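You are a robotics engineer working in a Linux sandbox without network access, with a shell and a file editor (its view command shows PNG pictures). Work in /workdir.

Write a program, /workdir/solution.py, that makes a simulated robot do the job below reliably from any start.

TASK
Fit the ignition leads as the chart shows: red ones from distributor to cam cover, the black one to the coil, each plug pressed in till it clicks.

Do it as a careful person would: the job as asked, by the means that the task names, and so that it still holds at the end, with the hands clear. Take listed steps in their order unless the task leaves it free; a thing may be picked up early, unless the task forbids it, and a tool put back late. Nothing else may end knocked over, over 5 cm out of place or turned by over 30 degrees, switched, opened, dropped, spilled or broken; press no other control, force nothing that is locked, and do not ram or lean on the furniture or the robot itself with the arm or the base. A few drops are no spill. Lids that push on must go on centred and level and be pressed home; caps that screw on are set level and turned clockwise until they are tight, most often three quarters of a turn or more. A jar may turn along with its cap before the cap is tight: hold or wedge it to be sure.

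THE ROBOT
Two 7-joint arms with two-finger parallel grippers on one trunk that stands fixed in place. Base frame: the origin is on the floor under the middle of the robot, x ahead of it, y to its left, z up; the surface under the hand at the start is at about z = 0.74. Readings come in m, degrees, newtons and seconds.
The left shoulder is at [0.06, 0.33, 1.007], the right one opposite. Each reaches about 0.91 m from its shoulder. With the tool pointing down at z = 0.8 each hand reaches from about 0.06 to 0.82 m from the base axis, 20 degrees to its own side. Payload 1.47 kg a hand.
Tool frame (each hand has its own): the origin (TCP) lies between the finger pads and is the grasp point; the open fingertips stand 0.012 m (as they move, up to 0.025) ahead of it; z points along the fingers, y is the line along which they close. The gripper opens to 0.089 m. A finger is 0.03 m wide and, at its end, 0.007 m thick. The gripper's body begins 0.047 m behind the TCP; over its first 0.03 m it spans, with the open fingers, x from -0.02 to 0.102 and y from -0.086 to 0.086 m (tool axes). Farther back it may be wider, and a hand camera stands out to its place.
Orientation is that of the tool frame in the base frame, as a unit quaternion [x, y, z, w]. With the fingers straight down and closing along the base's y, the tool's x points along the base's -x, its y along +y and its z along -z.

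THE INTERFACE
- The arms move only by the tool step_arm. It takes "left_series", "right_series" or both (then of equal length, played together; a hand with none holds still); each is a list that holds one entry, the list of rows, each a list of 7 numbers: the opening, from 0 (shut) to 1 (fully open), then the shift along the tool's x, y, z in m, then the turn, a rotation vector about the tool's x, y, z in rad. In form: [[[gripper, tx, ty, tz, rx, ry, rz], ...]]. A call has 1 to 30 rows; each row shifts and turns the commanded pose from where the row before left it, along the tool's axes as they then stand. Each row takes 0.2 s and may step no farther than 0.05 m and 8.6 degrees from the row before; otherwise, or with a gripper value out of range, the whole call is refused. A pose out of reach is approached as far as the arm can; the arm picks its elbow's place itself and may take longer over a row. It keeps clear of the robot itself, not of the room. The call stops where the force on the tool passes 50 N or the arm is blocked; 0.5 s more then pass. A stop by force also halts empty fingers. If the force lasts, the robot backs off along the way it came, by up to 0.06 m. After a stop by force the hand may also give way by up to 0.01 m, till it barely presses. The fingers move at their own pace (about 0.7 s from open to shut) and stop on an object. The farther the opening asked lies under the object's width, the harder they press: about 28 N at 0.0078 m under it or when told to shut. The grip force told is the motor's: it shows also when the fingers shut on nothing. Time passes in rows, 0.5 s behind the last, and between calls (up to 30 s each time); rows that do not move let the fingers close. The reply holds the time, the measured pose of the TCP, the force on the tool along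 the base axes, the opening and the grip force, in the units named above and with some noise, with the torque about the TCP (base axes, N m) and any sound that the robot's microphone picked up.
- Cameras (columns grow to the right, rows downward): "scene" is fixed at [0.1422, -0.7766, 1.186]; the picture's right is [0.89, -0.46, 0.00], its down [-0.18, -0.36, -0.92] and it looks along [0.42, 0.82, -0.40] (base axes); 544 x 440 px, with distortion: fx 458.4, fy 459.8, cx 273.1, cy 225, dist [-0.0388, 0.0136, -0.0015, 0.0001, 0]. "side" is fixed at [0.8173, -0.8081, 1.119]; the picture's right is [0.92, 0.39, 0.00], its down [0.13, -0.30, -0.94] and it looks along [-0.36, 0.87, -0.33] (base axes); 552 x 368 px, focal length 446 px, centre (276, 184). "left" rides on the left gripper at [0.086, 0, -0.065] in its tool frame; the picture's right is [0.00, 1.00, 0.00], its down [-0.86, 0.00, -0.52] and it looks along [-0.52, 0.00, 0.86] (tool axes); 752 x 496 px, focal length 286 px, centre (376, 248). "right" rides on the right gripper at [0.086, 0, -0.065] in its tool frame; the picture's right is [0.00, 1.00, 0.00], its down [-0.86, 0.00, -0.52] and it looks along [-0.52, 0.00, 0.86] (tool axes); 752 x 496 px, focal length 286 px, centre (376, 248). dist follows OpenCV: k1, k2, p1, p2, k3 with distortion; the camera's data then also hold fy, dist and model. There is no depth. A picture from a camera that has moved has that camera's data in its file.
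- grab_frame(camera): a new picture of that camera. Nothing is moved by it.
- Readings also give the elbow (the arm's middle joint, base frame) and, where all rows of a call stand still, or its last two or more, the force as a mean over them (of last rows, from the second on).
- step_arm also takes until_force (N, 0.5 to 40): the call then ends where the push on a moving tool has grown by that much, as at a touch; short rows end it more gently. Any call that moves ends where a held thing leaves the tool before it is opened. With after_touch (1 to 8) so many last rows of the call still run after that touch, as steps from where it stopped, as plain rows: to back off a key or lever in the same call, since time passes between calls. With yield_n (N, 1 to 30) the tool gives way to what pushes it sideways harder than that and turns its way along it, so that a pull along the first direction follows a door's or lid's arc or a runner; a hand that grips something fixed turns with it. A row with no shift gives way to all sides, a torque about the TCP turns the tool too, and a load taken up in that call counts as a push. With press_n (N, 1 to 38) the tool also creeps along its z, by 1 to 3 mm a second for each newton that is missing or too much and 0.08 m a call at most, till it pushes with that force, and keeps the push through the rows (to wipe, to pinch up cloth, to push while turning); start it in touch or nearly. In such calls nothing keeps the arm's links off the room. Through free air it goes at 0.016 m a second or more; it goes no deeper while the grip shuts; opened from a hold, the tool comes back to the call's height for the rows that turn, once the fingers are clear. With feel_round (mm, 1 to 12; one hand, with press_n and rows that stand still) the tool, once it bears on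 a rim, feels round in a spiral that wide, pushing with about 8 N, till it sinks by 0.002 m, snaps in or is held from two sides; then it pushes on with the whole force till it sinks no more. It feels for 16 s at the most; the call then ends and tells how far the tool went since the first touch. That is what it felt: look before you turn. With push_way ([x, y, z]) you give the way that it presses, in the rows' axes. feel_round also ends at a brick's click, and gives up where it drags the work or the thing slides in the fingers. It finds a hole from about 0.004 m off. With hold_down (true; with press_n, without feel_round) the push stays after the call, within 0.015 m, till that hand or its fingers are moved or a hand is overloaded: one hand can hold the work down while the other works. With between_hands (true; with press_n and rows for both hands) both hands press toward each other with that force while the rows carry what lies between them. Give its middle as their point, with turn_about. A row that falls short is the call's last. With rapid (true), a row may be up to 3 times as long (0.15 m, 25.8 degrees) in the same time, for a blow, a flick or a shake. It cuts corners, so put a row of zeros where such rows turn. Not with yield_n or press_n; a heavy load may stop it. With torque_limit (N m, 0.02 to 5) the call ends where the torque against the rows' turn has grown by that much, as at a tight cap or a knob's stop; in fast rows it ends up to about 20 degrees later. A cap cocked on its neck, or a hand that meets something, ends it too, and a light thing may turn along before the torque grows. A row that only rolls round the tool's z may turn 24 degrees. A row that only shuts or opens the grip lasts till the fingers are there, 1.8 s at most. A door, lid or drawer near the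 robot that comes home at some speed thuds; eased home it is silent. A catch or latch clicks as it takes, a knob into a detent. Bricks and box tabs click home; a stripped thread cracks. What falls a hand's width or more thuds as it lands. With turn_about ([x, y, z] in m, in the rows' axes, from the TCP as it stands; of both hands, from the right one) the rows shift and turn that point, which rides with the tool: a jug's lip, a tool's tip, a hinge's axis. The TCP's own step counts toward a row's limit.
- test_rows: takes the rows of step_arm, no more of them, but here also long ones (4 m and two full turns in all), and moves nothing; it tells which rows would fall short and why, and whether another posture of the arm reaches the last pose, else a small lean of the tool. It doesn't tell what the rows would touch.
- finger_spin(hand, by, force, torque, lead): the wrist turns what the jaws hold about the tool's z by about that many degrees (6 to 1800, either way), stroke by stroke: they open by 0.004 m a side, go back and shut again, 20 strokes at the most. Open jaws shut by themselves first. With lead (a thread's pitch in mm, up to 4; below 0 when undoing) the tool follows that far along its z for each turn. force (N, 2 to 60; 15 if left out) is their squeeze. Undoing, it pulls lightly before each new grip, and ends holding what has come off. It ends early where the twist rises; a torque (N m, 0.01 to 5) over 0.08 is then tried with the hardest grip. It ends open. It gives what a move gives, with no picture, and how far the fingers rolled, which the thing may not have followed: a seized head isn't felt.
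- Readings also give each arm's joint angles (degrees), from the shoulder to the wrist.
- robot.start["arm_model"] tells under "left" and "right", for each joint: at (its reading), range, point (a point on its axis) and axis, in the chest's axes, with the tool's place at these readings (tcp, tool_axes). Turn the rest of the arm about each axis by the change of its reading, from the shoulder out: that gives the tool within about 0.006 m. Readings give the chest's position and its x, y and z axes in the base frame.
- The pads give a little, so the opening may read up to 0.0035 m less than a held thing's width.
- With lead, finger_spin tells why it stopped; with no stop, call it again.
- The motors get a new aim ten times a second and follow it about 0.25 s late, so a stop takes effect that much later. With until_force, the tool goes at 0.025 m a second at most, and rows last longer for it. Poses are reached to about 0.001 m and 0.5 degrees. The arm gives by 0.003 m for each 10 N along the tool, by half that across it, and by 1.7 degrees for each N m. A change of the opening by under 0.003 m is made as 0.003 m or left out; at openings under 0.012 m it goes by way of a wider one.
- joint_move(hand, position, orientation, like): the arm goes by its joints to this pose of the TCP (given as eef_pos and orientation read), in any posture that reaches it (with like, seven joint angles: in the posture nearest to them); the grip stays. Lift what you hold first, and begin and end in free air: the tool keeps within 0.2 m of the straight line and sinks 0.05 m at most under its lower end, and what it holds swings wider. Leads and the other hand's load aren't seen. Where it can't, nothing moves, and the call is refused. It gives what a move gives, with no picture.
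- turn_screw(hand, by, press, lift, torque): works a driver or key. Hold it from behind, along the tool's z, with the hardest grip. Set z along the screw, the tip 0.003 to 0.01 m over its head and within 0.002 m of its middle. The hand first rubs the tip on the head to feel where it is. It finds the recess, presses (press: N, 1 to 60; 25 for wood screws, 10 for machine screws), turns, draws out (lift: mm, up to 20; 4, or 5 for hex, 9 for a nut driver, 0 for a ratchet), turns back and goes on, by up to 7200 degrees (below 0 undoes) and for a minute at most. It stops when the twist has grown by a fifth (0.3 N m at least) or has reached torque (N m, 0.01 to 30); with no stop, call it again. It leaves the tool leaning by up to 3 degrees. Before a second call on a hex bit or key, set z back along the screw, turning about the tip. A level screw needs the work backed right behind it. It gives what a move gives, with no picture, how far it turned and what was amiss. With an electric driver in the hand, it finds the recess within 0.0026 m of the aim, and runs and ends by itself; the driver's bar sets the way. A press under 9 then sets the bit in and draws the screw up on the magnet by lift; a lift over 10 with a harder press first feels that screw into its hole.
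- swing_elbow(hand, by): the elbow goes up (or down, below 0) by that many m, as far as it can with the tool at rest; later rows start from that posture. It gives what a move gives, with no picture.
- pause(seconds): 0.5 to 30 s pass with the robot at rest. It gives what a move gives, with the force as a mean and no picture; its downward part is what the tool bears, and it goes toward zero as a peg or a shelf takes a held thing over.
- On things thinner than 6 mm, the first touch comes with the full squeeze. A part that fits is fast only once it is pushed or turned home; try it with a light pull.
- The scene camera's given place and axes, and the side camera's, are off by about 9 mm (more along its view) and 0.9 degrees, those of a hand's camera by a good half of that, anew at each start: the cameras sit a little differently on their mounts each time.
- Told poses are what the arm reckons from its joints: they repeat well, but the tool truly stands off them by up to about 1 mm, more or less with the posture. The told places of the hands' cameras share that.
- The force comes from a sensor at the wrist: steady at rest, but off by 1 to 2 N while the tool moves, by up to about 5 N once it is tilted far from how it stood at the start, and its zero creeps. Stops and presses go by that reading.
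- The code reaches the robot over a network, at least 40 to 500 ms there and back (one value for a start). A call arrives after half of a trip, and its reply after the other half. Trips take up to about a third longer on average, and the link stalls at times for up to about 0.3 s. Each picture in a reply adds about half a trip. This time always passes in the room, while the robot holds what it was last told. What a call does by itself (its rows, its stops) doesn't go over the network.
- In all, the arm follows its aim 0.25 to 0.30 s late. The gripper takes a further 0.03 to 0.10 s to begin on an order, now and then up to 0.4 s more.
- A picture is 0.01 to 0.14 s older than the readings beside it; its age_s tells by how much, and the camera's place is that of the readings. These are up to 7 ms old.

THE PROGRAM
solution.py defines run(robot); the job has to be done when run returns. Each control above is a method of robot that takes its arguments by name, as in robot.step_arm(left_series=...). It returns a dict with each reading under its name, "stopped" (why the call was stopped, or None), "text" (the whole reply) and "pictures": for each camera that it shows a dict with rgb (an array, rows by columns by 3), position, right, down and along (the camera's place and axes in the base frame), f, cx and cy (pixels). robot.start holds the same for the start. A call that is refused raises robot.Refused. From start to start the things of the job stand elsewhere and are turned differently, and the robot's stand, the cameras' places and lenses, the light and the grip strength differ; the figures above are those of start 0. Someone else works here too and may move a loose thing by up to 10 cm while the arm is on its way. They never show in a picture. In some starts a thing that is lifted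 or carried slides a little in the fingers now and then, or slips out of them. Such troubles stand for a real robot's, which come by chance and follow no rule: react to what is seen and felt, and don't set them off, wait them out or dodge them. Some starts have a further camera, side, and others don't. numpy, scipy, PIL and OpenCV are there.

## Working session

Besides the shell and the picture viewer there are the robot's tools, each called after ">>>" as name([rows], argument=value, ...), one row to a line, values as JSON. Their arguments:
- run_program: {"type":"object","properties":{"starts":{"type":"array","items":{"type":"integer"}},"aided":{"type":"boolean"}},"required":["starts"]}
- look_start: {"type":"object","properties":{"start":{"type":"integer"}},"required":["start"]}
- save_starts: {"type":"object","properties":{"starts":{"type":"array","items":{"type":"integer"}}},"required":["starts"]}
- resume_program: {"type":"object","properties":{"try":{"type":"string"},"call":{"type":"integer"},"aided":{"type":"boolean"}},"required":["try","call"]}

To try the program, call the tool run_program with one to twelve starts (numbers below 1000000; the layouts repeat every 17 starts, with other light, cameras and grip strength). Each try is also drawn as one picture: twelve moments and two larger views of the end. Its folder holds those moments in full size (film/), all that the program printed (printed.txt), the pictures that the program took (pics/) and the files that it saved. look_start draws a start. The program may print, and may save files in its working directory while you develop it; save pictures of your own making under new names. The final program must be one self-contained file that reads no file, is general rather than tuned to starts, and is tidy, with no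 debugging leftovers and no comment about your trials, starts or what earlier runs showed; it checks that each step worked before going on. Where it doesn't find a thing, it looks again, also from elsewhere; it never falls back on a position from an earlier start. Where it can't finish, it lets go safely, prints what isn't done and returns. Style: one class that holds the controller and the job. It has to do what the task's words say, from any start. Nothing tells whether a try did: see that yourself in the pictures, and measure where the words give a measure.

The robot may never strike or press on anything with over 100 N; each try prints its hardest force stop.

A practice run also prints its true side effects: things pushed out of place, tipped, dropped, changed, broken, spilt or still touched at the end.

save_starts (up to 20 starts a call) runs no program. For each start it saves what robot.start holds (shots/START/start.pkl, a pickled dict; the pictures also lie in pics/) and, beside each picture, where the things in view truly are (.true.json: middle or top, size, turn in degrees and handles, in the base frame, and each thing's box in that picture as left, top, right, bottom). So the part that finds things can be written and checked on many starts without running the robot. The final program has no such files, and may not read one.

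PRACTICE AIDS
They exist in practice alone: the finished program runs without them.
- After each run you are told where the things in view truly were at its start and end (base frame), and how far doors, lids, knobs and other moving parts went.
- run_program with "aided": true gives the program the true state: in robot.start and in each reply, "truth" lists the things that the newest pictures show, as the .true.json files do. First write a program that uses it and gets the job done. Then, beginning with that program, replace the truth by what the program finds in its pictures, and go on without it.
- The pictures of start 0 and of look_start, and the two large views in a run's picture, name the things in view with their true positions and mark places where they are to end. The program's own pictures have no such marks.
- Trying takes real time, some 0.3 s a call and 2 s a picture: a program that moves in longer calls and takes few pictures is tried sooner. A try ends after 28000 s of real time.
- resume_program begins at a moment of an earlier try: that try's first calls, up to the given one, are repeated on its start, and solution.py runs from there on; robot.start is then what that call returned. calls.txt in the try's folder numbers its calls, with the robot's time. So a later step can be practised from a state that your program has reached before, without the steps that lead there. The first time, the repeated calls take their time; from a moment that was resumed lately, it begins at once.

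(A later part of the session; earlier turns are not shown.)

```bash
cd /workdir; cat src/00_head.py src/20_move.py
```

```text
"""Fit five ignition leads with two arms.

Words used throughout:
  plug   shoulder (centre of the boot's front face), axis (toward the pin) and colour
  slant  angle between the fingers and the perpendicular to the plug's axis
  row    the line of cam cover, distributor and coil; the lane is the strip of bench behind it
"""
import itertools
from types import SimpleNamespace as Record

import cv2
import numpy as np
from scipy import ndimage
from scipy.optimize import least_squares
from scipy.spatial.transform import Rotation

UP = np.array([0.0, 0.0, 1.0])
SIDE = {"left": 1, "right": -1}
OTHER = {"left": "right", "right": "left"}

# Gripper and hand camera, in the tool frame.
FULL_OPENING = 0.089
FINGER_TIP = 0.0245
FINGER_HALF_WIDTH = 0.015
CAMERA_PLACE = np.array([0.086, 0.0, -0.065])
CAMERA_AXES = Rotation.from_matrix([[0, -0.857, -0.515], [1, 0, 0], [0, -0.515, 0.857]]).as_matrix()
# By this share things may look too large or too small to a camera that is not yet calibrated.
SCALE_SLACK = 0.15

# Sizes of the parts.
BENCH = 0.74
SOCKET_HEIGHT = 0.10
TOWER_CIRCLE = 0.031
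COVER_PITCH = 0.08
PIN_LENGTH, PIN_RADIUS = 0.014, 0.0035
BOOT_LENGTH, BOOT_RADIUS, BOOT_STRAIGHT, BOOT_END_RADIUS = 0.036, 0.008, 0.024, 0.0052
LEAD_LENGTH = {"red": 0.625, "black": 0.365}
ARCH_HEIGHT = {"red": 0.25, "black": 0.16}
CHART_WIDTH, CHART_HEIGHT = 0.42, 0.33

# Use of the bench: leads wait in the yard, to the right of LANE_END, with their near plugs between these two y.
LANE_END = -0.36
YARD_DEPTHS = (-0.54, -0.41)
YARD_PITCH = 0.065
# How far a laid-out lead's left plug lies left of the distributor, and how far the lane is moved back for each new try.
LANE_GOAL = {"red": 0.44, "black": 0.31}
LANE_SHIFTS = (0.0, 0.025, 0.0, 0.04, -0.015, 0.025)
DRAG_HEIGHT = 0.022
DRAG_STEP, STEPS_PER_LOOK = 0.025, 5
HOVER = 0.045
LOOK_OPENING = 0.04
ARM_MARGIN, TRAVEL_GAP = 0.016, 0.014

# Grips for dragging: distance behind the shoulder, opening, height of the fingertips, slants, yaws and cost.
# The later ones are for crowded plugs: they pass over a cord beside the boot, or take the pin.
DRAG_GRIPS = ((0.014, 0.027, 0.0, (40, 20, 0, 55), (0, -20, 20, -40, 40), 0.0),
              (0.022, 0.027, 0.0, (40, 20, 0, 55), (0, -20, 20, -40, 40), 0.2),
              (0.012, 0.021, 0.0, (40, 20, 0, 55), (0,), 0.5),
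              (-0.005, 0.024, 0.0, (0,), (0,), 0.3),
              (0.012, 0.024, 0.0072, (0,), (0,), 0.4),
              (-0.005, 0.024, 0.0072, (0,), (0,), 0.6),
              (0.028, 0.024, 0.0072, (0,), (0,), 0.7),
              (-0.018, 0.0125, 0.0, (0,), (0,), 0.6),
              (-0.018, 0.0125, 0.0072, (0,), (0,), 0.9))

# Where the pin is tried, in mm toward the hand and across. The cord's spring tips the pin a little toward the hand.
PROBES = ((-1, 0), (-3.2, 0), (1.2, 0), (-1, 1.9), (-1, -1.9), (-5.4, 0), (3.4, 0), (-3.2, 2), (-3.2, -2), (1.2, 2), (1.2, -2))

# The chart: seen from above, the towers follow the yellow band clockwise in this order.
FIRING_ORDER = (1, 3, 4, 2)
# Each lead with the socket that each hand fills. The hands come from behind the row, so the front towers go first.
LEADS = (("red", {"right": "T1", "left": "S1"}), ("red", {"right": "T2", "left": "S2"}),
         ("black", {"left": "C", "right": "coil"}),
         ("red", {"right": "T3", "left": "S3"}), ("red", {"right": "T4", "left": "S4"}))


def unit(v):
    v = np.asarray(v, float)
    return v / np.linalg.norm(v, axis=-1, keepdims=True)


def turn(vector):
    """Rotation matrix of a rotation vector."""
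    return cv2.Rodrigues(np.asarray(vector, float))[0]


def turn_vector(matrix):
    return cv2.Rodrigues(np.ascontiguousarray(matrix))[0].ravel()


def heading(degrees):
    """Level unit vector at that angle from the base's x."""
    angle = np.radians(degrees)
    return np.stack([np.cos(angle), np.sin(angle), np.zeros_like(angle)], -1)


def bearing(way):
    return np.degrees(np.arctan2(way[1], way[0]))


def dip(way):
    """Angle by which a unit vector points down."""
    return -np.degrees(np.arcsin(way[2]))


def box_distance(points, centre, half):
    over = np.abs(points - centre) - half
    return np.linalg.norm(np.maximum(over, 0), axis=-1) + np.minimum(over.max(-1), 0)


def post_distance(points, top, radius):
    """Distance to an upright cylinder that stands on the bench."""
    over = np.stack([np.linalg.norm(points[..., :2] - top[:2], axis=-1) - radius, points[..., 2] - top[2]], -1)
    return np.linalg.norm(np.maximum(over, 0), axis=-1) + np.minimum(over.max(-1), 0)


def plane_grid(x_range, y_range, z, step):
    x, y = np.meshgrid(np.arange(*x_range, step), np.arange(*y_range, step), indexing="ij")
    return np.stack([x, y, np.full_like(x, z)], -1)


def project(view, points):
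    local = (np.asarray(points) - view.place) @ view.axes
    return view.centre + view.f * local[..., :2] / np.maximum(local[..., 2:], 1e-3)


def sample(view, image, points, outside=0.0):
    """Values of an image of that view where the points in space appear."""
    pixels = project(view, points).astype(np.float32)
    flat = pixels.reshape(-1, 2)
    flat = np.vstack([flat, np.zeros((-len(flat) % 1024, 2), np.float32)]).reshape(-1, 1024, 2)
    values = cv2.remap(image, flat, None, cv2.INTER_LINEAR, borderValue=(outside,) * 4)
    values = values.reshape(-1, *image.shape[2:])[:pixels.size // 2]
    return values.reshape(pixels.shape[:-1] + image.shape[2:])


def look_pose(eye, target, fingers_side):
    """Tool pose that puts its camera at eye, facing target, with the fingers to that side of the picture."""
    along = unit(np.subtract(target, eye))
    down = unit(fingers_side - along * np.dot(along, fingers_side))
    axes = np.column_stack([np.cross(down, along), down, along]) @ CAMERA_AXES.T
    return eye - axes @ CAMERA_PLACE, axes


def grip_axes(axis, back, slant):
    """Tool axes for a plug along axis, with the hand on its back side and the camera toward the pin."""
    back = unit(back - axis * np.dot(axis, back))
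    sin, cos = np.sin(np.radians(slant)), np.cos(np.radians(slant))
    x, z = axis * cos + back * sin, axis * sin - back * cos
    return np.column_stack([x, np.cross(z, x), z])


class LeadFitter:
    def __init__(self, robot):
        self.robot = robot
        self.state = robot.start
        self.arms = {hand: self.arm_model(hand) for hand in SIDE}
        self.opening = {hand: min(self.state[hand + "_opening"], FULL_OPENING) for hand in SIDE}
        self.aim = {hand: self.pose(hand) for hand in SIDE}
        self.camera_error = {hand: np.zeros(6) for hand in SIDE}
        self.probe_bias = {hand: np.zeros(2) for hand in SIDE}
        self.sockets = {}
        self.wood = {hand: (0.08, 0.14) for hand in SIDE}
        self.chart = None
        self.fitted = []
        self.misses = []
        self.trail = []
        self.lane_shift = 0.0
        self.snagged = False
        self.held = {}
        self.clicks = 0

    # ------------------------------------------------------------------ motion

    def pose(self, hand):
        return (np.array(self.state[hand + "_eef_pos"]),
                Rotation.from_quat(self.state[hand + "_orientation"]).as_matrix())

    def joints(self, hand):
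        return np.radians(self.state[hand + "_joint angles"])

    def force(self, hand):
        return np.array(self.state[hand + "_force"])

    def take_reply(self, reply):
        self.state = reply
        heard = " ".join(line for line in reply["text"].split("\n") if line.startswith("heard"))
        self.clicks += "snap" in heard or "click" in heard

    @staticmethod
    def between(start, end, step, angle, count=1):
        """At least count poses along the straight way from start to end, at most step m and angle degrees apart."""
        swing = turn_vector(start[1].T @ end[1])
        count = max(np.linalg.norm(end[0] - start[0]) / step, np.degrees(np.linalg.norm(swing)) / angle, count)
        shares = np.linspace(0, 1, int(np.ceil(count)) + 1)[1:]
        return [(start[0] + (end[0] - start[0]) * k, start[1] @ turn(swing * k)) for k in shares]

    def play(self, stops, step=0.035, angle=7.0, **options):
        """Run one or both tools through stops, each a pose per hand. False if that ended early; a blocked arm backs off."""
        begun = {hand: self.aim[hand] for hand in stops[0]}
        if self.run_rows(stops, step, angle, options):
            return True
        if "blocked" in str(self.state["stopped"]):
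            self.run_rows([{hand: self.between(self.aim[hand], begun[hand], 0.03, 10)[0] for hand in begun}], step, angle, {})
        return False

    def run_rows(self, stops, step, angle, options):
        last = {hand: self.aim[hand] for hand in stops[0]}
        rows = {hand: [] for hand in last}
        for stop in stops:
            count = max(len(self.between(last[hand], stop[hand], step, angle)) for hand in last)
            for hand in last:
                for place, axes in self.between(last[hand], stop[hand], step, angle, count):
                    shift, swing = last[hand][1].T @ (place - last[hand][0]), turn_vector(last[hand][1].T @ axes)
                    rows[hand].append([self.opening[hand] / FULL_OPENING, *shift.tolist(), *swing.tolist()])
                    last[hand] = place, axes
        for first in range(0, max(map(len, rows.values())), 30):
            series = {hand + "_series": [rows[hand][first:first + 30]] for hand in rows}
            self.take_reply(self.robot.step_arm(**series, **options))
            if self.state["stopped"] or "out of reach" in self.state["text"]:
                self.aim.update({hand: self.pose(hand) for hand in last})
                return False
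        self.aim.update(last)
        return True

    def follow(self, hand, poses, **options):
        return self.play([{hand: pose} for pose in poses], **options)

    def shift(self, hand, by, **options):
        place, axes = self.aim[hand]
        return self.follow(hand, [(place + by, axes)], **options)

    def settle(self, hand, place, axes, tolerance=0.0005):
        """Go to a pose and trim what is left between the aim and the reading."""
        self.follow(hand, [(place, axes)], step=0.02)
        for _ in range(3):
            at, tool = self.pose(hand)
            if np.linalg.norm(at - place) < tolerance:
                break
            self.follow(hand, [(self.aim[hand][0] + place - at, axes @ tool.T @ self.aim[hand][1])])
            if np.linalg.norm(self.aim[hand][0] - place) > 0.003:
                break

    def set_opening(self, hand, width):
        self.opening[hand] = width
        self.follow(hand, [self.aim[hand]])
        return self.state[hand + "_opening"]

    def swing_to(self, hand, place, axes, joints):
        """Joint move, which also puts the elbow back into its upright posture."""
        self.take_reply(self.robot.joint_move(hand=hand, position=place.tolist(), like=np.degrees(joints).tolist(),
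                                              orientation=Rotation.from_matrix(axes).as_quat().tolist()))
        self.aim[hand] = self.pose(hand) if self.state["stopped"] else (place, axes)
        return not self.state["stopped"]

    def joint_clearance(self, hand, start, end):
        """Least gap to room and arches while the arm goes by its joints between two postures; None if it could strike."""
        least, gaps = 1.0, []
        for share in np.linspace(0, 1, 20):
            joints = start + (end - start) * share
            place, axes = self.forward(hand, joints)[:2]
            gaps.append(self.room_gap(hand, place, axes, joints))
            least = min(least, gaps[-1], self.hand_clearance(place, axes, self.opening[hand]), place[2] - BENCH - 0.04)
        return least if min(gaps) > min(gaps[0], gaps[-1], TRAVEL_GAP) - 0.002 else None

    def way_up(self, hand, place, axes, joints, level, farthest):
        """Top and posture of a free, straight way from a pose up to a level, or None. Under the sill it leans off the wall."""
        if level <= place[2]:
            return place, joints
        least = min(self.room_gap(hand, place, axes, joints), TRAVEL_GAP) - 0.002
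        for aside in (0.0, 0.06, 0.12):
            top, posture = np.array([min(place[0], farthest), place[1] - aside, level]), joints
            for pose in self.between((place, axes), (top, axes), 0.02, 10):
                posture = self.inverse(hand, *pose, posture)
                if posture is None:
                    return None
                if self.room_gap(hand, *pose, posture) < least:
                    break
            else:
                return top, posture
        return None

    def plan_travel(self, hand, place, axes, nearer):
        """The lowest clear way to a pose, as the tops of the ways up and down and the posture at the latter, or None.

        The way across stays that much nearer the robot than the farther of its two ends.
        """
        best, most, posture = None, -1.0, self.posture(hand, place, axes)
        farthest = max(place[0], self.aim[hand][0][0]) - nearer
        for level in () if posture is None else (0.0, 0.87, 0.92, 0.97, 1.03, 1.1, 1.18):
            up = self.way_up(hand, *self.aim[hand], self.joints(hand), level, farthest)
            down = up and self.way_up(hand, place, axes, posture, level, farthest)
            end = down and self.posture(hand, down[0], axes)
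            gap = None if end is None else self.joint_clearance(hand, up[1], end)
            if gap is not None and min(gap, 0.03) > most + 0.003:
                best, most = (up[0], down[0], end), gap
            if most > 0.027:
                break
        return best

    def travel(self, hand, place, axes):
        """Take the empty hand to a pose: up, across by the joints, and down. False if that didn't work."""
        plan = self.plan_travel(hand, place, axes, 0.0) or self.plan_travel(hand, place, axes, 0.1)
        if plan is None:
            return False
        (over_here, over_there, joints), (here, tool) = plan, self.aim[hand]
        if over_here[2] > here[2] and not self.follow(hand, [(over_here, tool)], step=0.02):
            return False
        try:
            arrived = self.swing_to(hand, over_there, axes, joints)
        except self.robot.Refused:
            return False
        return arrived and (over_there[2] == place[2] or self.follow(hand, [(place, axes)], step=0.02))

    def look(self, hand, eye, target, fingers_side):
        """Picture from there, or None if the hand can't get there."""
        place, axes = look_pose(np.asarray(eye, float), target, np.asarray(fingers_side, float))
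        if self.usable(hand, place, axes, self.opening[hand], 0.015) is None or not self.travel(hand, place, axes):
            return None
        return self.picture(hand)

    def look_down(self, hand, x, y, height, fingers=180):
        """Picture straight down, with the fingers toward that heading; the hand stays nearer the robot where it has to."""
        for back in (0.0, 0.05, 0.1, 0.15):
            view = self.look(hand, (x - back, y, BENCH + height), (x - back / 3, y, BENCH), heading(fingers))
            if view is not None:
                return view
        return None
```

```bash
cd /workdir; cat src/40_leads.py src/50_drag.py
```

```text
    # ------------------------------------------------------------------ seeing the leads

    def bench_grid(self, z, step):
        """Points over the part of the bench on which leads can lie."""
        row = self.sockets["C"][0]
        return plane_grid((row - 0.105, row + 0.48), (-1.25, self.sockets["S1"][1] + 0.19), z, step)

    def free_sight(self, view):
        """Mask of the pixels that show neither the hand's own fingers nor a fixture."""
        free = np.ones(view.rgb.shape[:2], np.uint8)
        tool = view.told[1] @ CAMERA_AXES.T
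        origin, inner = view.told[0] - tool @ CAMERA_PLACE, view.opening / 2
        tip = FINGER_TIP - 1.6 * view.opening ** 2 + 0.0015
        outlines = ([(inner - 0.0015, tip), (inner + 0.008, tip), (inner + 0.016, 0.008), (inner + 0.018, -0.016),
                     (inner - 0.0015, -0.016)],
                    [(inner, -0.01), (inner + 0.021, -0.01), (0.062 + 0.37 * view.opening, -0.046), (0.012, -0.046)])
        hulls = [origin + np.array([(x, side * y, z) for y, z in outline for x in (-0.016, 0.016)]) @ tool.T
                 for outline in outlines for side in (-1, 1)]
        boxes, posts = self.fixtures()
        hulls += [middle + np.array(list(itertools.product((-1, 1), repeat=3))) * half for middle, half in boxes]
        for top, radius in posts:
            ring = top + heading(np.arange(0, 360, 20)) * (radius + 0.001)
            hulls.append(np.vstack([ring, ring - UP * (top[2] - BENCH)]))
        for hull in hulls:
            if ((hull - view.place) @ view.axes[:, 2] > 0.01).any():
                pixels = np.clip(project(view, hull), -20000, 20000).round().astype(np.int32)
                cv2.fillConvexPoly(free, cv2.convexHull(pixels), 0)
        return cv2.erode(free, np.ones((3, 3), np.uint8)).astype(np.float32)

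    def tints(self, view):
        """How much each pixel looks like red rubber, black rubber, brass or white card, judged against the bench's wood."""
        if not hasattr(view, "tints"):
            red, green, blue = cv2.GaussianBlur(view.rgb, (0, 0), 0.7).transpose(2, 0, 1) + 6
            redness, yellowness = (red - green) / (red + green), (green - blue) / (green + blue)
            free = self.free_sight(view)
            wood = sample(view, np.dstack([redness, yellowness, free]), self.bench_grid(BENCH, 0.008)).reshape(-1, 3)
            wood = wood[(wood[:, 2] > 0.99) & (wood[:, 1] > 0.04) & (wood[:, 0] < 0.2)]
            if len(wood) > 200:
                self.wood[view.hand] = np.median(wood[:, :2], axis=0)
            wood_red, wood_yellow = self.wood[view.hand]
            reach = int(np.clip(0.028 * view.f / (view.place[2] - BENCH), 21, 81)) | 1
            shade = red / cv2.morphologyEx(red, cv2.MORPH_CLOSE, np.ones((reach, reach), np.uint8))
            warmth = (redness + yellowness) / (wood_red + wood_yellow)
            tints = {"red": (redness - wood_red - 0.12) / 0.2,
                     "black": np.minimum((0.85 - shade) / 0.28, np.minimum((0.95 - warmth) / 0.45, (warmth + 1.3) / 0.4)),
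                     "brass": np.minimum((yellowness - wood_yellow - 0.03) / 0.12, (wood_red + 0.24 - redness) / 0.1),
                     "card": np.minimum((0.85 - warmth) / 0.35, (shade - 0.55) / 0.2)}
            view.tints = {name: np.clip(tint, 0, 1).astype(np.float32) for name, tint in tints.items()}
            view.free = free
        return view.tints

    def find_plugs(self, view, near=None):
        """The plugs that lie on the bench in a view, or within 0.15 m of a place, the clearest first."""
        tints, grid = self.tints(view), self.bench_grid(BENCH + BOOT_RADIUS, 0.002)
        parts = ([(t, r) for t in (-3, -8, -13, -18, -23) for r in (-5, 0, 5)] + [(-29, -3), (-29, 3), (-34, 0), (-42, 0)],
                 [(t, r) for t in (4, 7, 10) for r in (-2, 0, 2)],
                 [(t, r) for t in (3.5, 8) for r in (-6.5, 6.5)],
                 [(t, r) for t in (-4, -12, -20) for r in (-11.5, 11.5)] + [(-40, -9), (-40, 9)])
        axes = heading(np.arange(0, 360, 6))
        frames = np.stack([axes, np.cross(UP, axes)])
        offsets = [0.001 * np.einsum("pk,kad->apd", np.array(part) + (13, 0), frames) for part in parts]
        plugs = []
        for colour in ("red", "black"):
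            tint = tints[colour] * view.free
            thick = cv2.blur(sample(view, tint, grid), (5, 5)) > 0.72
            if near is not None:
                thick &= np.linalg.norm(grid - near, axis=-1) < 0.15
            middles = grid[thick]
            if not len(middles):
                continue
            boot, pin, front, flank = (sample(view, tint, middles[:, None, None] + offset).mean(-1) for offset in offsets)
            brass, shown = (sample(view, image, middles[:, None, None] + offsets[1]).mean(-1)
                            for image in (tints["brass"], view.free))
            scores = (boot - pin - 0.5 * front - 0.5 * flank + 0.5 * np.minimum(brass, 0.6)) * (shown > 0.9) * (brass > 0.15)
            while scores.max() > 0.88:
                i, j = np.unravel_index(scores.argmax(), scores.shape)
                plugs.append(Record(colour=colour, shoulder=middles[i] + 0.013 * axes[j], axis=axes[j], score=scores[i, j]))
                gaps = middles - middles[i]
                scores[np.hypot(gaps @ axes[j] / 0.03, gaps @ np.cross(UP, axes[j]) / 0.012) < 1] = 0
        return sorted(plugs, key=lambda plug: -plug.score)

    @staticmethod
    def plug_outline(view, rays, shoulder, axis):
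        """How far each ray passes outside the boot and outside the pin (in pixels), and where along the axis it passes."""
        offset, across = view.place - shoulder, np.cross(rays, axis)
        sin = np.maximum(np.linalg.norm(across, axis=1), 0.05)
        cos = rays @ axis
        beside = np.abs(across @ offset) / sin
        along = (offset @ axis - cos * (rays @ offset)) / sin ** 2

        def cylinder(radius, start, end):
            bulge = np.abs(cos) * np.sqrt(np.maximum(radius ** 2 - beside ** 2, 0))
            return np.maximum(beside - radius, np.maximum(start - along, along - end) * sin - bulge)

        radius = np.interp(-along, (BOOT_STRAIGHT, BOOT_LENGTH), (BOOT_RADIUS, BOOT_END_RADIUS))
        scale = view.f / abs(offset @ view.axes[:, 2])
        return cylinder(radius, -1.0, 0.0) * scale, cylinder(PIN_RADIUS, 0.0, PIN_LENGTH - 0.0005) * scale, along

    def fit_plug(self, views, plug):
        """The plug with its pose fitted to its outline in the views; with only one view it is taken to lie flat."""
        shoulder, axis = plug.shoulder, plug.axis
        leeway = (0.0001, 0.0001) if len(views) == 1 else (0.0007, 0.01)
        for margin in (7.0, 4.0) if len(views) == 1 else (12.0, 7.0, 4.0):
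            data = []
            for view in views:
                tints = self.tints(view)
                middle = project(view, shoulder - 0.01 * axis).round().astype(int)
                reach = int(0.035 * view.f / np.linalg.norm(view.place - shoulder)) + 10
                rows, columns = np.nonzero(view.free[max(middle[1] - reach, 0):max(middle[1] + reach, 0),
                                                     max(middle[0] - reach, 0):max(middle[0] + reach, 0)])
                rows, columns = rows + max(middle[1] - reach, 0), columns + max(middle[0] - reach, 0)
                slopes = (np.column_stack([columns, rows]) - view.centre) / view.f
                rays = unit(np.column_stack([slopes, np.ones(len(rows))])) @ view.axes.T
                boot, pin, along = self.plug_outline(view, rays, shoulder, axis)
                keep = (np.minimum(boot, pin) < margin) & (along > 0.003 - BOOT_LENGTH)
                data.append((view, rays[keep], tints[plug.colour][rows, columns][keep], tints["brass"][rows, columns][keep]))
            tilts = np.linalg.svd(axis[None])[2][1:]

            def pose(x, shoulder=shoulder, axis=axis, tilts=tilts):
                return shoulder + x[:3] * 0.001, unit(axis + x[3:] @ tilts * 0.03)

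            def residuals(x):
                at, way = pose(x)
                parts = [np.array([at[2] - BENCH - BOOT_RADIUS, way[2] * 0.03]) / leeway, x * 0.03]
                for view, rays, rubber, brass in data:
                    boot, pin = (1 / (1 + np.exp(np.clip(gap / (margin / 7), -30, 30)))
                                 for gap in self.plug_outline(view, rays, at, way)[:2])
                    if (view.place - at) @ way > 0:
                        boot = boot * (1 - pin)
                    else:
                        pin = pin * (1 - boot)
                    parts += [boot - rubber, 0.4 * (pin - brass)]
                return np.concatenate(parts)

            shoulder, axis = pose(least_squares(residuals, np.zeros(5), max_nfev=25).x)
        return Record(colour=plug.colour, shoulder=shoulder, axis=axis, views=views)

    def find_chart(self, views):
        """Place the chart by the straight front edge of its foot, where the wood ends and the card begins."""
        row, best = self.sockets["C"][0], (0.3, None)
        for angle in np.arange(-30, 31, 1.5):
            back, along = heading(angle), heading(angle + 90)
            grid = plane_grid((0.14, 0.5), (-0.5, 0.5), 0.0, 0.004)
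            grid = grid[..., :1] * back + grid[..., 1:2] * along + (row, 0, BENCH + 0.002)
            card = sum(sample(view, self.tints(view)["card"] * view.free, grid) for view in views)
            shown = sum(sample(view, view.free, grid) for view in views)
            card = cv2.blur(np.where(shown > 0.9, card / np.maximum(shown, 0.9), np.float32(0.0)), (1, 4))
            edge = np.where(shown[4:] > 0.9, np.minimum(card[4:] - card[:-4], card[4:] - 0.3), np.float32(0.15))
            edge = cv2.blur(edge, (int(CHART_WIDTH / 0.004), 1))
            i, j = np.unravel_index(edge.argmax(), edge.shape)
            if edge[i, j] > best[0]:
                best = edge[i, j], Record(middle=grid[i + 2, j], facing=-back)
        if best[1] is not None:
            self.chart = best[1]

    # ------------------------------------------------------------------ gripping and dragging on the bench

    def neighbours(self, plug):
        """The spots (n, 3) round a plug, 1 mm apart, that other leads cover, at the height of cord, pin or boot."""
        level = unit(plug.axis * (1, 1, 0))
        along, across = np.mgrid[-60:46, -45:46] * 0.001
        grid = np.r_[plug.shoulder[:2], BENCH + 0.007] + along[..., None] * level + across[..., None] * np.cross(UP, level)
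        own = np.interp(along, (-0.06, -BOOT_LENGTH, -BOOT_STRAIGHT, 0.002, 0.003, PIN_LENGTH + 0.002, PIN_LENGTH + 0.003),
                        (0.009, 0.006, BOOT_RADIUS, BOOT_RADIUS, PIN_RADIUS, PIN_RADIUS, -0.003))
        heights = np.zeros_like(along)
        for view in plug.views:
            tints = self.tints(view)
            other = np.abs(across) > own + 0.0012 + 0.004 * np.linalg.norm(view.place - plug.shoulder)
            rubber = np.maximum(tints["red"], tints["black"])
            for tint, width, height in ((rubber, 3, 0.007), (tints["brass"], 3, 0.0115), (rubber, 11, 0.016)):
                covered = ((sample(view, tint * view.free, grid) > 0.6) & other).astype(np.uint8)
                disc = cv2.getStructuringElement(cv2.MORPH_ELLIPSE, (width, width))
                heights = np.maximum(heights, cv2.morphologyEx(covered, cv2.MORPH_OPEN, disc) * height)
        grid[..., 2] = BENCH + heights
        return grid[heights > 0]

    @staticmethod
    def crowding(spots, place, axes, opening):
        """Cost of a grip whose fingers would land on some of the spots or shut on them."""
        columns = spots - np.outer((0, 0.004, 0.008), UP)[:, None]
        local = np.abs((columns - place) @ axes - (0, 0, FINGER_TIP - 0.03))
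        area = np.sum((local < (FINGER_HALF_WIDTH + 0.001, opening / 2 + 0.0075, 0.0295)).all(-1).any(0))
        return 3 * (1 - np.exp(-area / 25)) + area / 200

    def regret(self, place, axes):
        """Cost of a grip for being near, or like, those that have failed."""
        gaps = [(np.linalg.norm(place - at), np.trace(axes.T @ tool) > 2.8) for at, tool in self.misses]
        return sum(0.5 * (gap < 0.04) + 2 * (gap < 0.006 and alike) for gap, alike in gaps)

    def plan_drag_grip(self, hand, plug, route=()):
        """The best grip for moving a lead by that plug, or None; one that also serves along the route is preferred."""
        grips, level, spots = [], unit(plug.axis * (1, 1, 0)), self.neighbours(plug)
        for behind, narrow, lift, slants, yaws, price in DRAG_GRIPS:
            rolls = (0,) if lift else (0, -10, 10, -20, 20, -30, 30)
            for slant, yaw, roll, flip in itertools.product(slants, yaws, rolls, (1, -1)):
                way = flip * turn(UP * np.radians(yaw)) @ level
                lean = turn(way * np.radians(roll))
                axes, opening, across = lean @ grip_axes(way, UP, slant), narrow + 0.0004 * abs(yaw), np.cross(UP, way)
                place = plug.shoulder - behind * level - way * 0.009 * slant / 55
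                place[2] = BENCH + lift - (self.hand_shape(opening)[:8, :3] @ axes[2]).min()
                place += across * (lean[:, 2] @ across) / lean[2, 2] * (place[2] - plug.shoulder[2])
                cost = price + abs(slant - 40) / 60 + (yaw / 30) ** 2 + abs(roll) / 12 + (flip < 0) * 0.8
                cost += self.crowding(spots, place, axes, opening) + self.regret(place, axes)
                grips.append(Record(place=place, axes=axes, away=lean[:, 2], opening=opening, lift=lift, cost=cost))
        best = None
        for grip in sorted(grips, key=lambda grip: grip.cost):
            if best is not None and grip.cost > best.cost:
                break
            joints = self.usable(hand, grip.place, grip.axes, grip.opening, 0.005)
            above = grip.place + 0.05 * grip.away, grip.axes
            if joints is None or self.usable(hand, *above, LOOK_OPENING, 0.004) is None or self.hands_gap(hand, *above) < 0.02:
                continue
            short = [self.usable(hand, *self.carried(grip, plug, *stop, DRAG_HEIGHT), grip.opening, -0.02) is None
                     for stop in route]
            grip.cost += 3 * sum(short[:-1]) + (3 if hand == "left" else 0.8) * sum(short[-1:])
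            grip.cost += 25 * self.arch_touch(hand, joints)
            if best is None or grip.cost < best.cost:
                best = grip
        return best

    @staticmethod
    def carried(grip, plug, shoulder, axis, lift=0.0):
        """Tool pose at which that grip has moved the plug over the bench to a new place and direction."""
        spin = turn(UP * np.radians(bearing(axis) - bearing(plug.axis)))
        place = np.r_[shoulder[:2], plug.shoulder[2] + lift] + spin @ (grip.place - plug.shoulder)
        return place, spin @ grip.axes

    def approach(self, hand, plug, plan):
        """Bring the open hand over a plug and look at it again from there. Returns plug and grip, or None."""
        grip = tried = plan(plug)
        for _ in range(3):
            if grip is None:
                break
            self.set_opening(hand, max(LOOK_OPENING, grip.opening))
            tried = grip
            if not self.travel(hand, grip.place + 0.05 * grip.away, grip.axes):
                break
            plug = self.find_again(self.picture(hand), plug)
            grip = plug and plan(plug)
            if grip and np.linalg.norm(grip.place - tried.place) < 0.04 and np.trace(grip.axes.T @ tried.axes) > 2.4:
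                return plug, grip
        if tried is not None:
            self.misses.append((tried.place, tried.axes))
        return None

    def find_again(self, view, plug):
        """The same plug in a closer view, or None."""
        alike = [other for other in self.find_plugs(view, plug.shoulder)
                 if other.colour == plug.colour and other.axis @ plug.axis > 0.5]
        if not alike:
            return None
        return self.fit_plug([view], min(alike, key=lambda other: np.linalg.norm(other.shoulder - plug.shoulder)))

    def shut_on(self, hand, grip):
        """Lower the fingers on both sides of a plug till they touch, and shut them. True if they hold it."""
        self.follow(hand, [(grip.place + 0.05 * grip.away, grip.axes)], step=0.02)
        self.opening[hand] = grip.opening
        self.settle(hand, grip.place + 0.018 * grip.away, grip.axes)
        self.shift(hand, -0.022 * grip.away, step=0.003, until_force=3.5)
        place = self.pose(hand)[0] + 0.0008 * UP
        if grip.lift:
            place[2] = max(place[2], grip.place[2])
        if place[2] < grip.place[2] + 0.0045:
            self.follow(hand, [(place, grip.axes)])
            self.set_opening(hand, 0.0)
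            if self.holding(hand):
                grip.place = self.pose(hand)[0]
                return True
        self.misses.append((grip.place, grip.axes))
        self.let_go(hand, grip.opening, grip.away)
        return False

    def let_go(self, hand, opening, away=UP):
        self.set_opening(hand, opening)
        self.shift(hand, 0.05 * away)

    def holding(self, hand):
        return self.state[hand + "_opening"] > 0.0025

    def take(self, hand, plug, route=()):
        """Grip a plug for moving its lead along a route of (place, direction). Returns plug and grip, or None."""
        found = self.approach(hand, plug, lambda seen: self.plan_drag_grip(hand, seen, route))
        return found if found is not None and self.shut_on(hand, found[1]) else None

    def drag(self, hand, plug, route, gently=False, watched=False):
        """Pull a lead by a plug along a route, just over the bench and as far as the arm can follow.

        Returns the plug as it was put down, or None if it got less than most of the way.
        """
        found = self.take(hand, plug, route)
        if found is None:
            return None
        plug, grip = found
        shoulder, axis = grip.axes.T @ (plug.shoulder - grip.place), grip.axes.T @ plug.axis
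        poses, steps, joints = [(grip.place + DRAG_HEIGHT * grip.away, grip.axes)], [], self.joints(hand)
        for pose in (self.carried(grip, plug, *stop, DRAG_HEIGHT) for stop in route):
            steps += self.between((steps or poses)[-1], pose, DRAG_STEP, 6)
        for place, axes in steps:
            place = self.pushed_clear(place, axes, grip.opening)
            joints = None if place is None else self.inverse(hand, place, axes, joints)
            if joints is None or self.arm_clearance(hand, joints) < 0:
                break
            poses.append((place, axes))
        if watched:
            self.pull_free(plug.colour, shoulder, poses)
        else:
            self.pull(hand, poses, gently)
        moved = np.linalg.norm(self.pose(hand)[0] - poses[0][0]) > 0.6 * np.linalg.norm(steps[-1][0] - poses[0][0]) - 0.005
        if not moved:
            self.misses.append((grip.place, grip.axes))
        self.shift(hand, (grip.place[2] + 0.003 - self.aim[hand][0][2]) * UP, step=0.006, until_force=4)
        place, axes = self.pose(hand)
        self.let_go(hand, max(grip.opening + 0.004, 0.024))
        laid = np.r_[(place + axes @ shoulder)[:2], BENCH + BOOT_RADIUS]
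        return Record(colour=plug.colour, shoulder=laid, axis=axes @ axis, views=[]) if moved else None

    def pull(self, hand, poses, gently=False):
        limit = {"until_force": 9} if gently or self.snagged else {}
        return self.follow(hand, poses, step=0.045, angle=8, **limit) and self.holding(hand)

    def pull_free(self, colour, shoulder, poses):
        """Pull the right hand's lead out of the heap in stages; the left hand takes back the leads that come along."""
        resting = [plug.shoulder for plug in self.left_plugs()]
        for first in range(0, len(poses), STEPS_PER_LOOK):
            if not self.pull("right", poses[first:first + STEPS_PER_LOOK]):
                break
            place, axes = self.pose("right")
            self.take_back(colour, place + axes @ shoulder, resting)

    def left_plugs(self):
        self.rest("left")
        return [plug for plug in self.plugs_in([self.picture("left")]) if self.points_left(plug)]

    def take_back(self, colour, held, resting):
        """Pull back the left plugs that have left their resting places, save that of the lead which the right hand holds."""
        sure = True
        for _ in range(4):
            moved = [plug for plug in self.left_plugs() if all(np.linalg.norm(plug.shoulder - at) > 0.04 for at in resting)]
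            own = self.mate(Record(colour=colour, shoulder=held), moved) if sure else None
            options = []
            for plug in moved:
                x, y = plug.shoulder[:2]
                back = min(y + STEPS_PER_LOOK * DRAG_STEP, self.sockets["C"][1] + LANE_GOAL[plug.colour] + 0.02)
                if plug is not own and back > y + 0.04:
                    place = np.array([max(x, self.sockets["C"][0] + 0.12), back, BENCH + BOOT_RADIUS])
                    options.append(("left", plug, [(place, heading(90))], -12 * y))
            choice = self.best_drag(options)
            if choice is None:
                break
            if self.drag(*choice, gently=True):
                resting.append(choice[2][0][0])
            elif own is not None and self.mate(Record(colour=colour, shoulder=held), [choice[1]]):
                resting.append(choice[1].shoulder)
                sure = False
        self.rest("left")

    def pushed_clear(self, place, axes, opening):
        """The place, shifted across the lane as little as keeps the hand clear of the room, or None."""
        for aside in (0, 0.01, -0.01, 0.02, -0.02, 0.03, -0.03, 0.045, -0.045):
            if self.hand_clearance(place + (aside, 0, 0), axes, opening) > 0.007:
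                return place + (aside, 0, 0)
        return None
```

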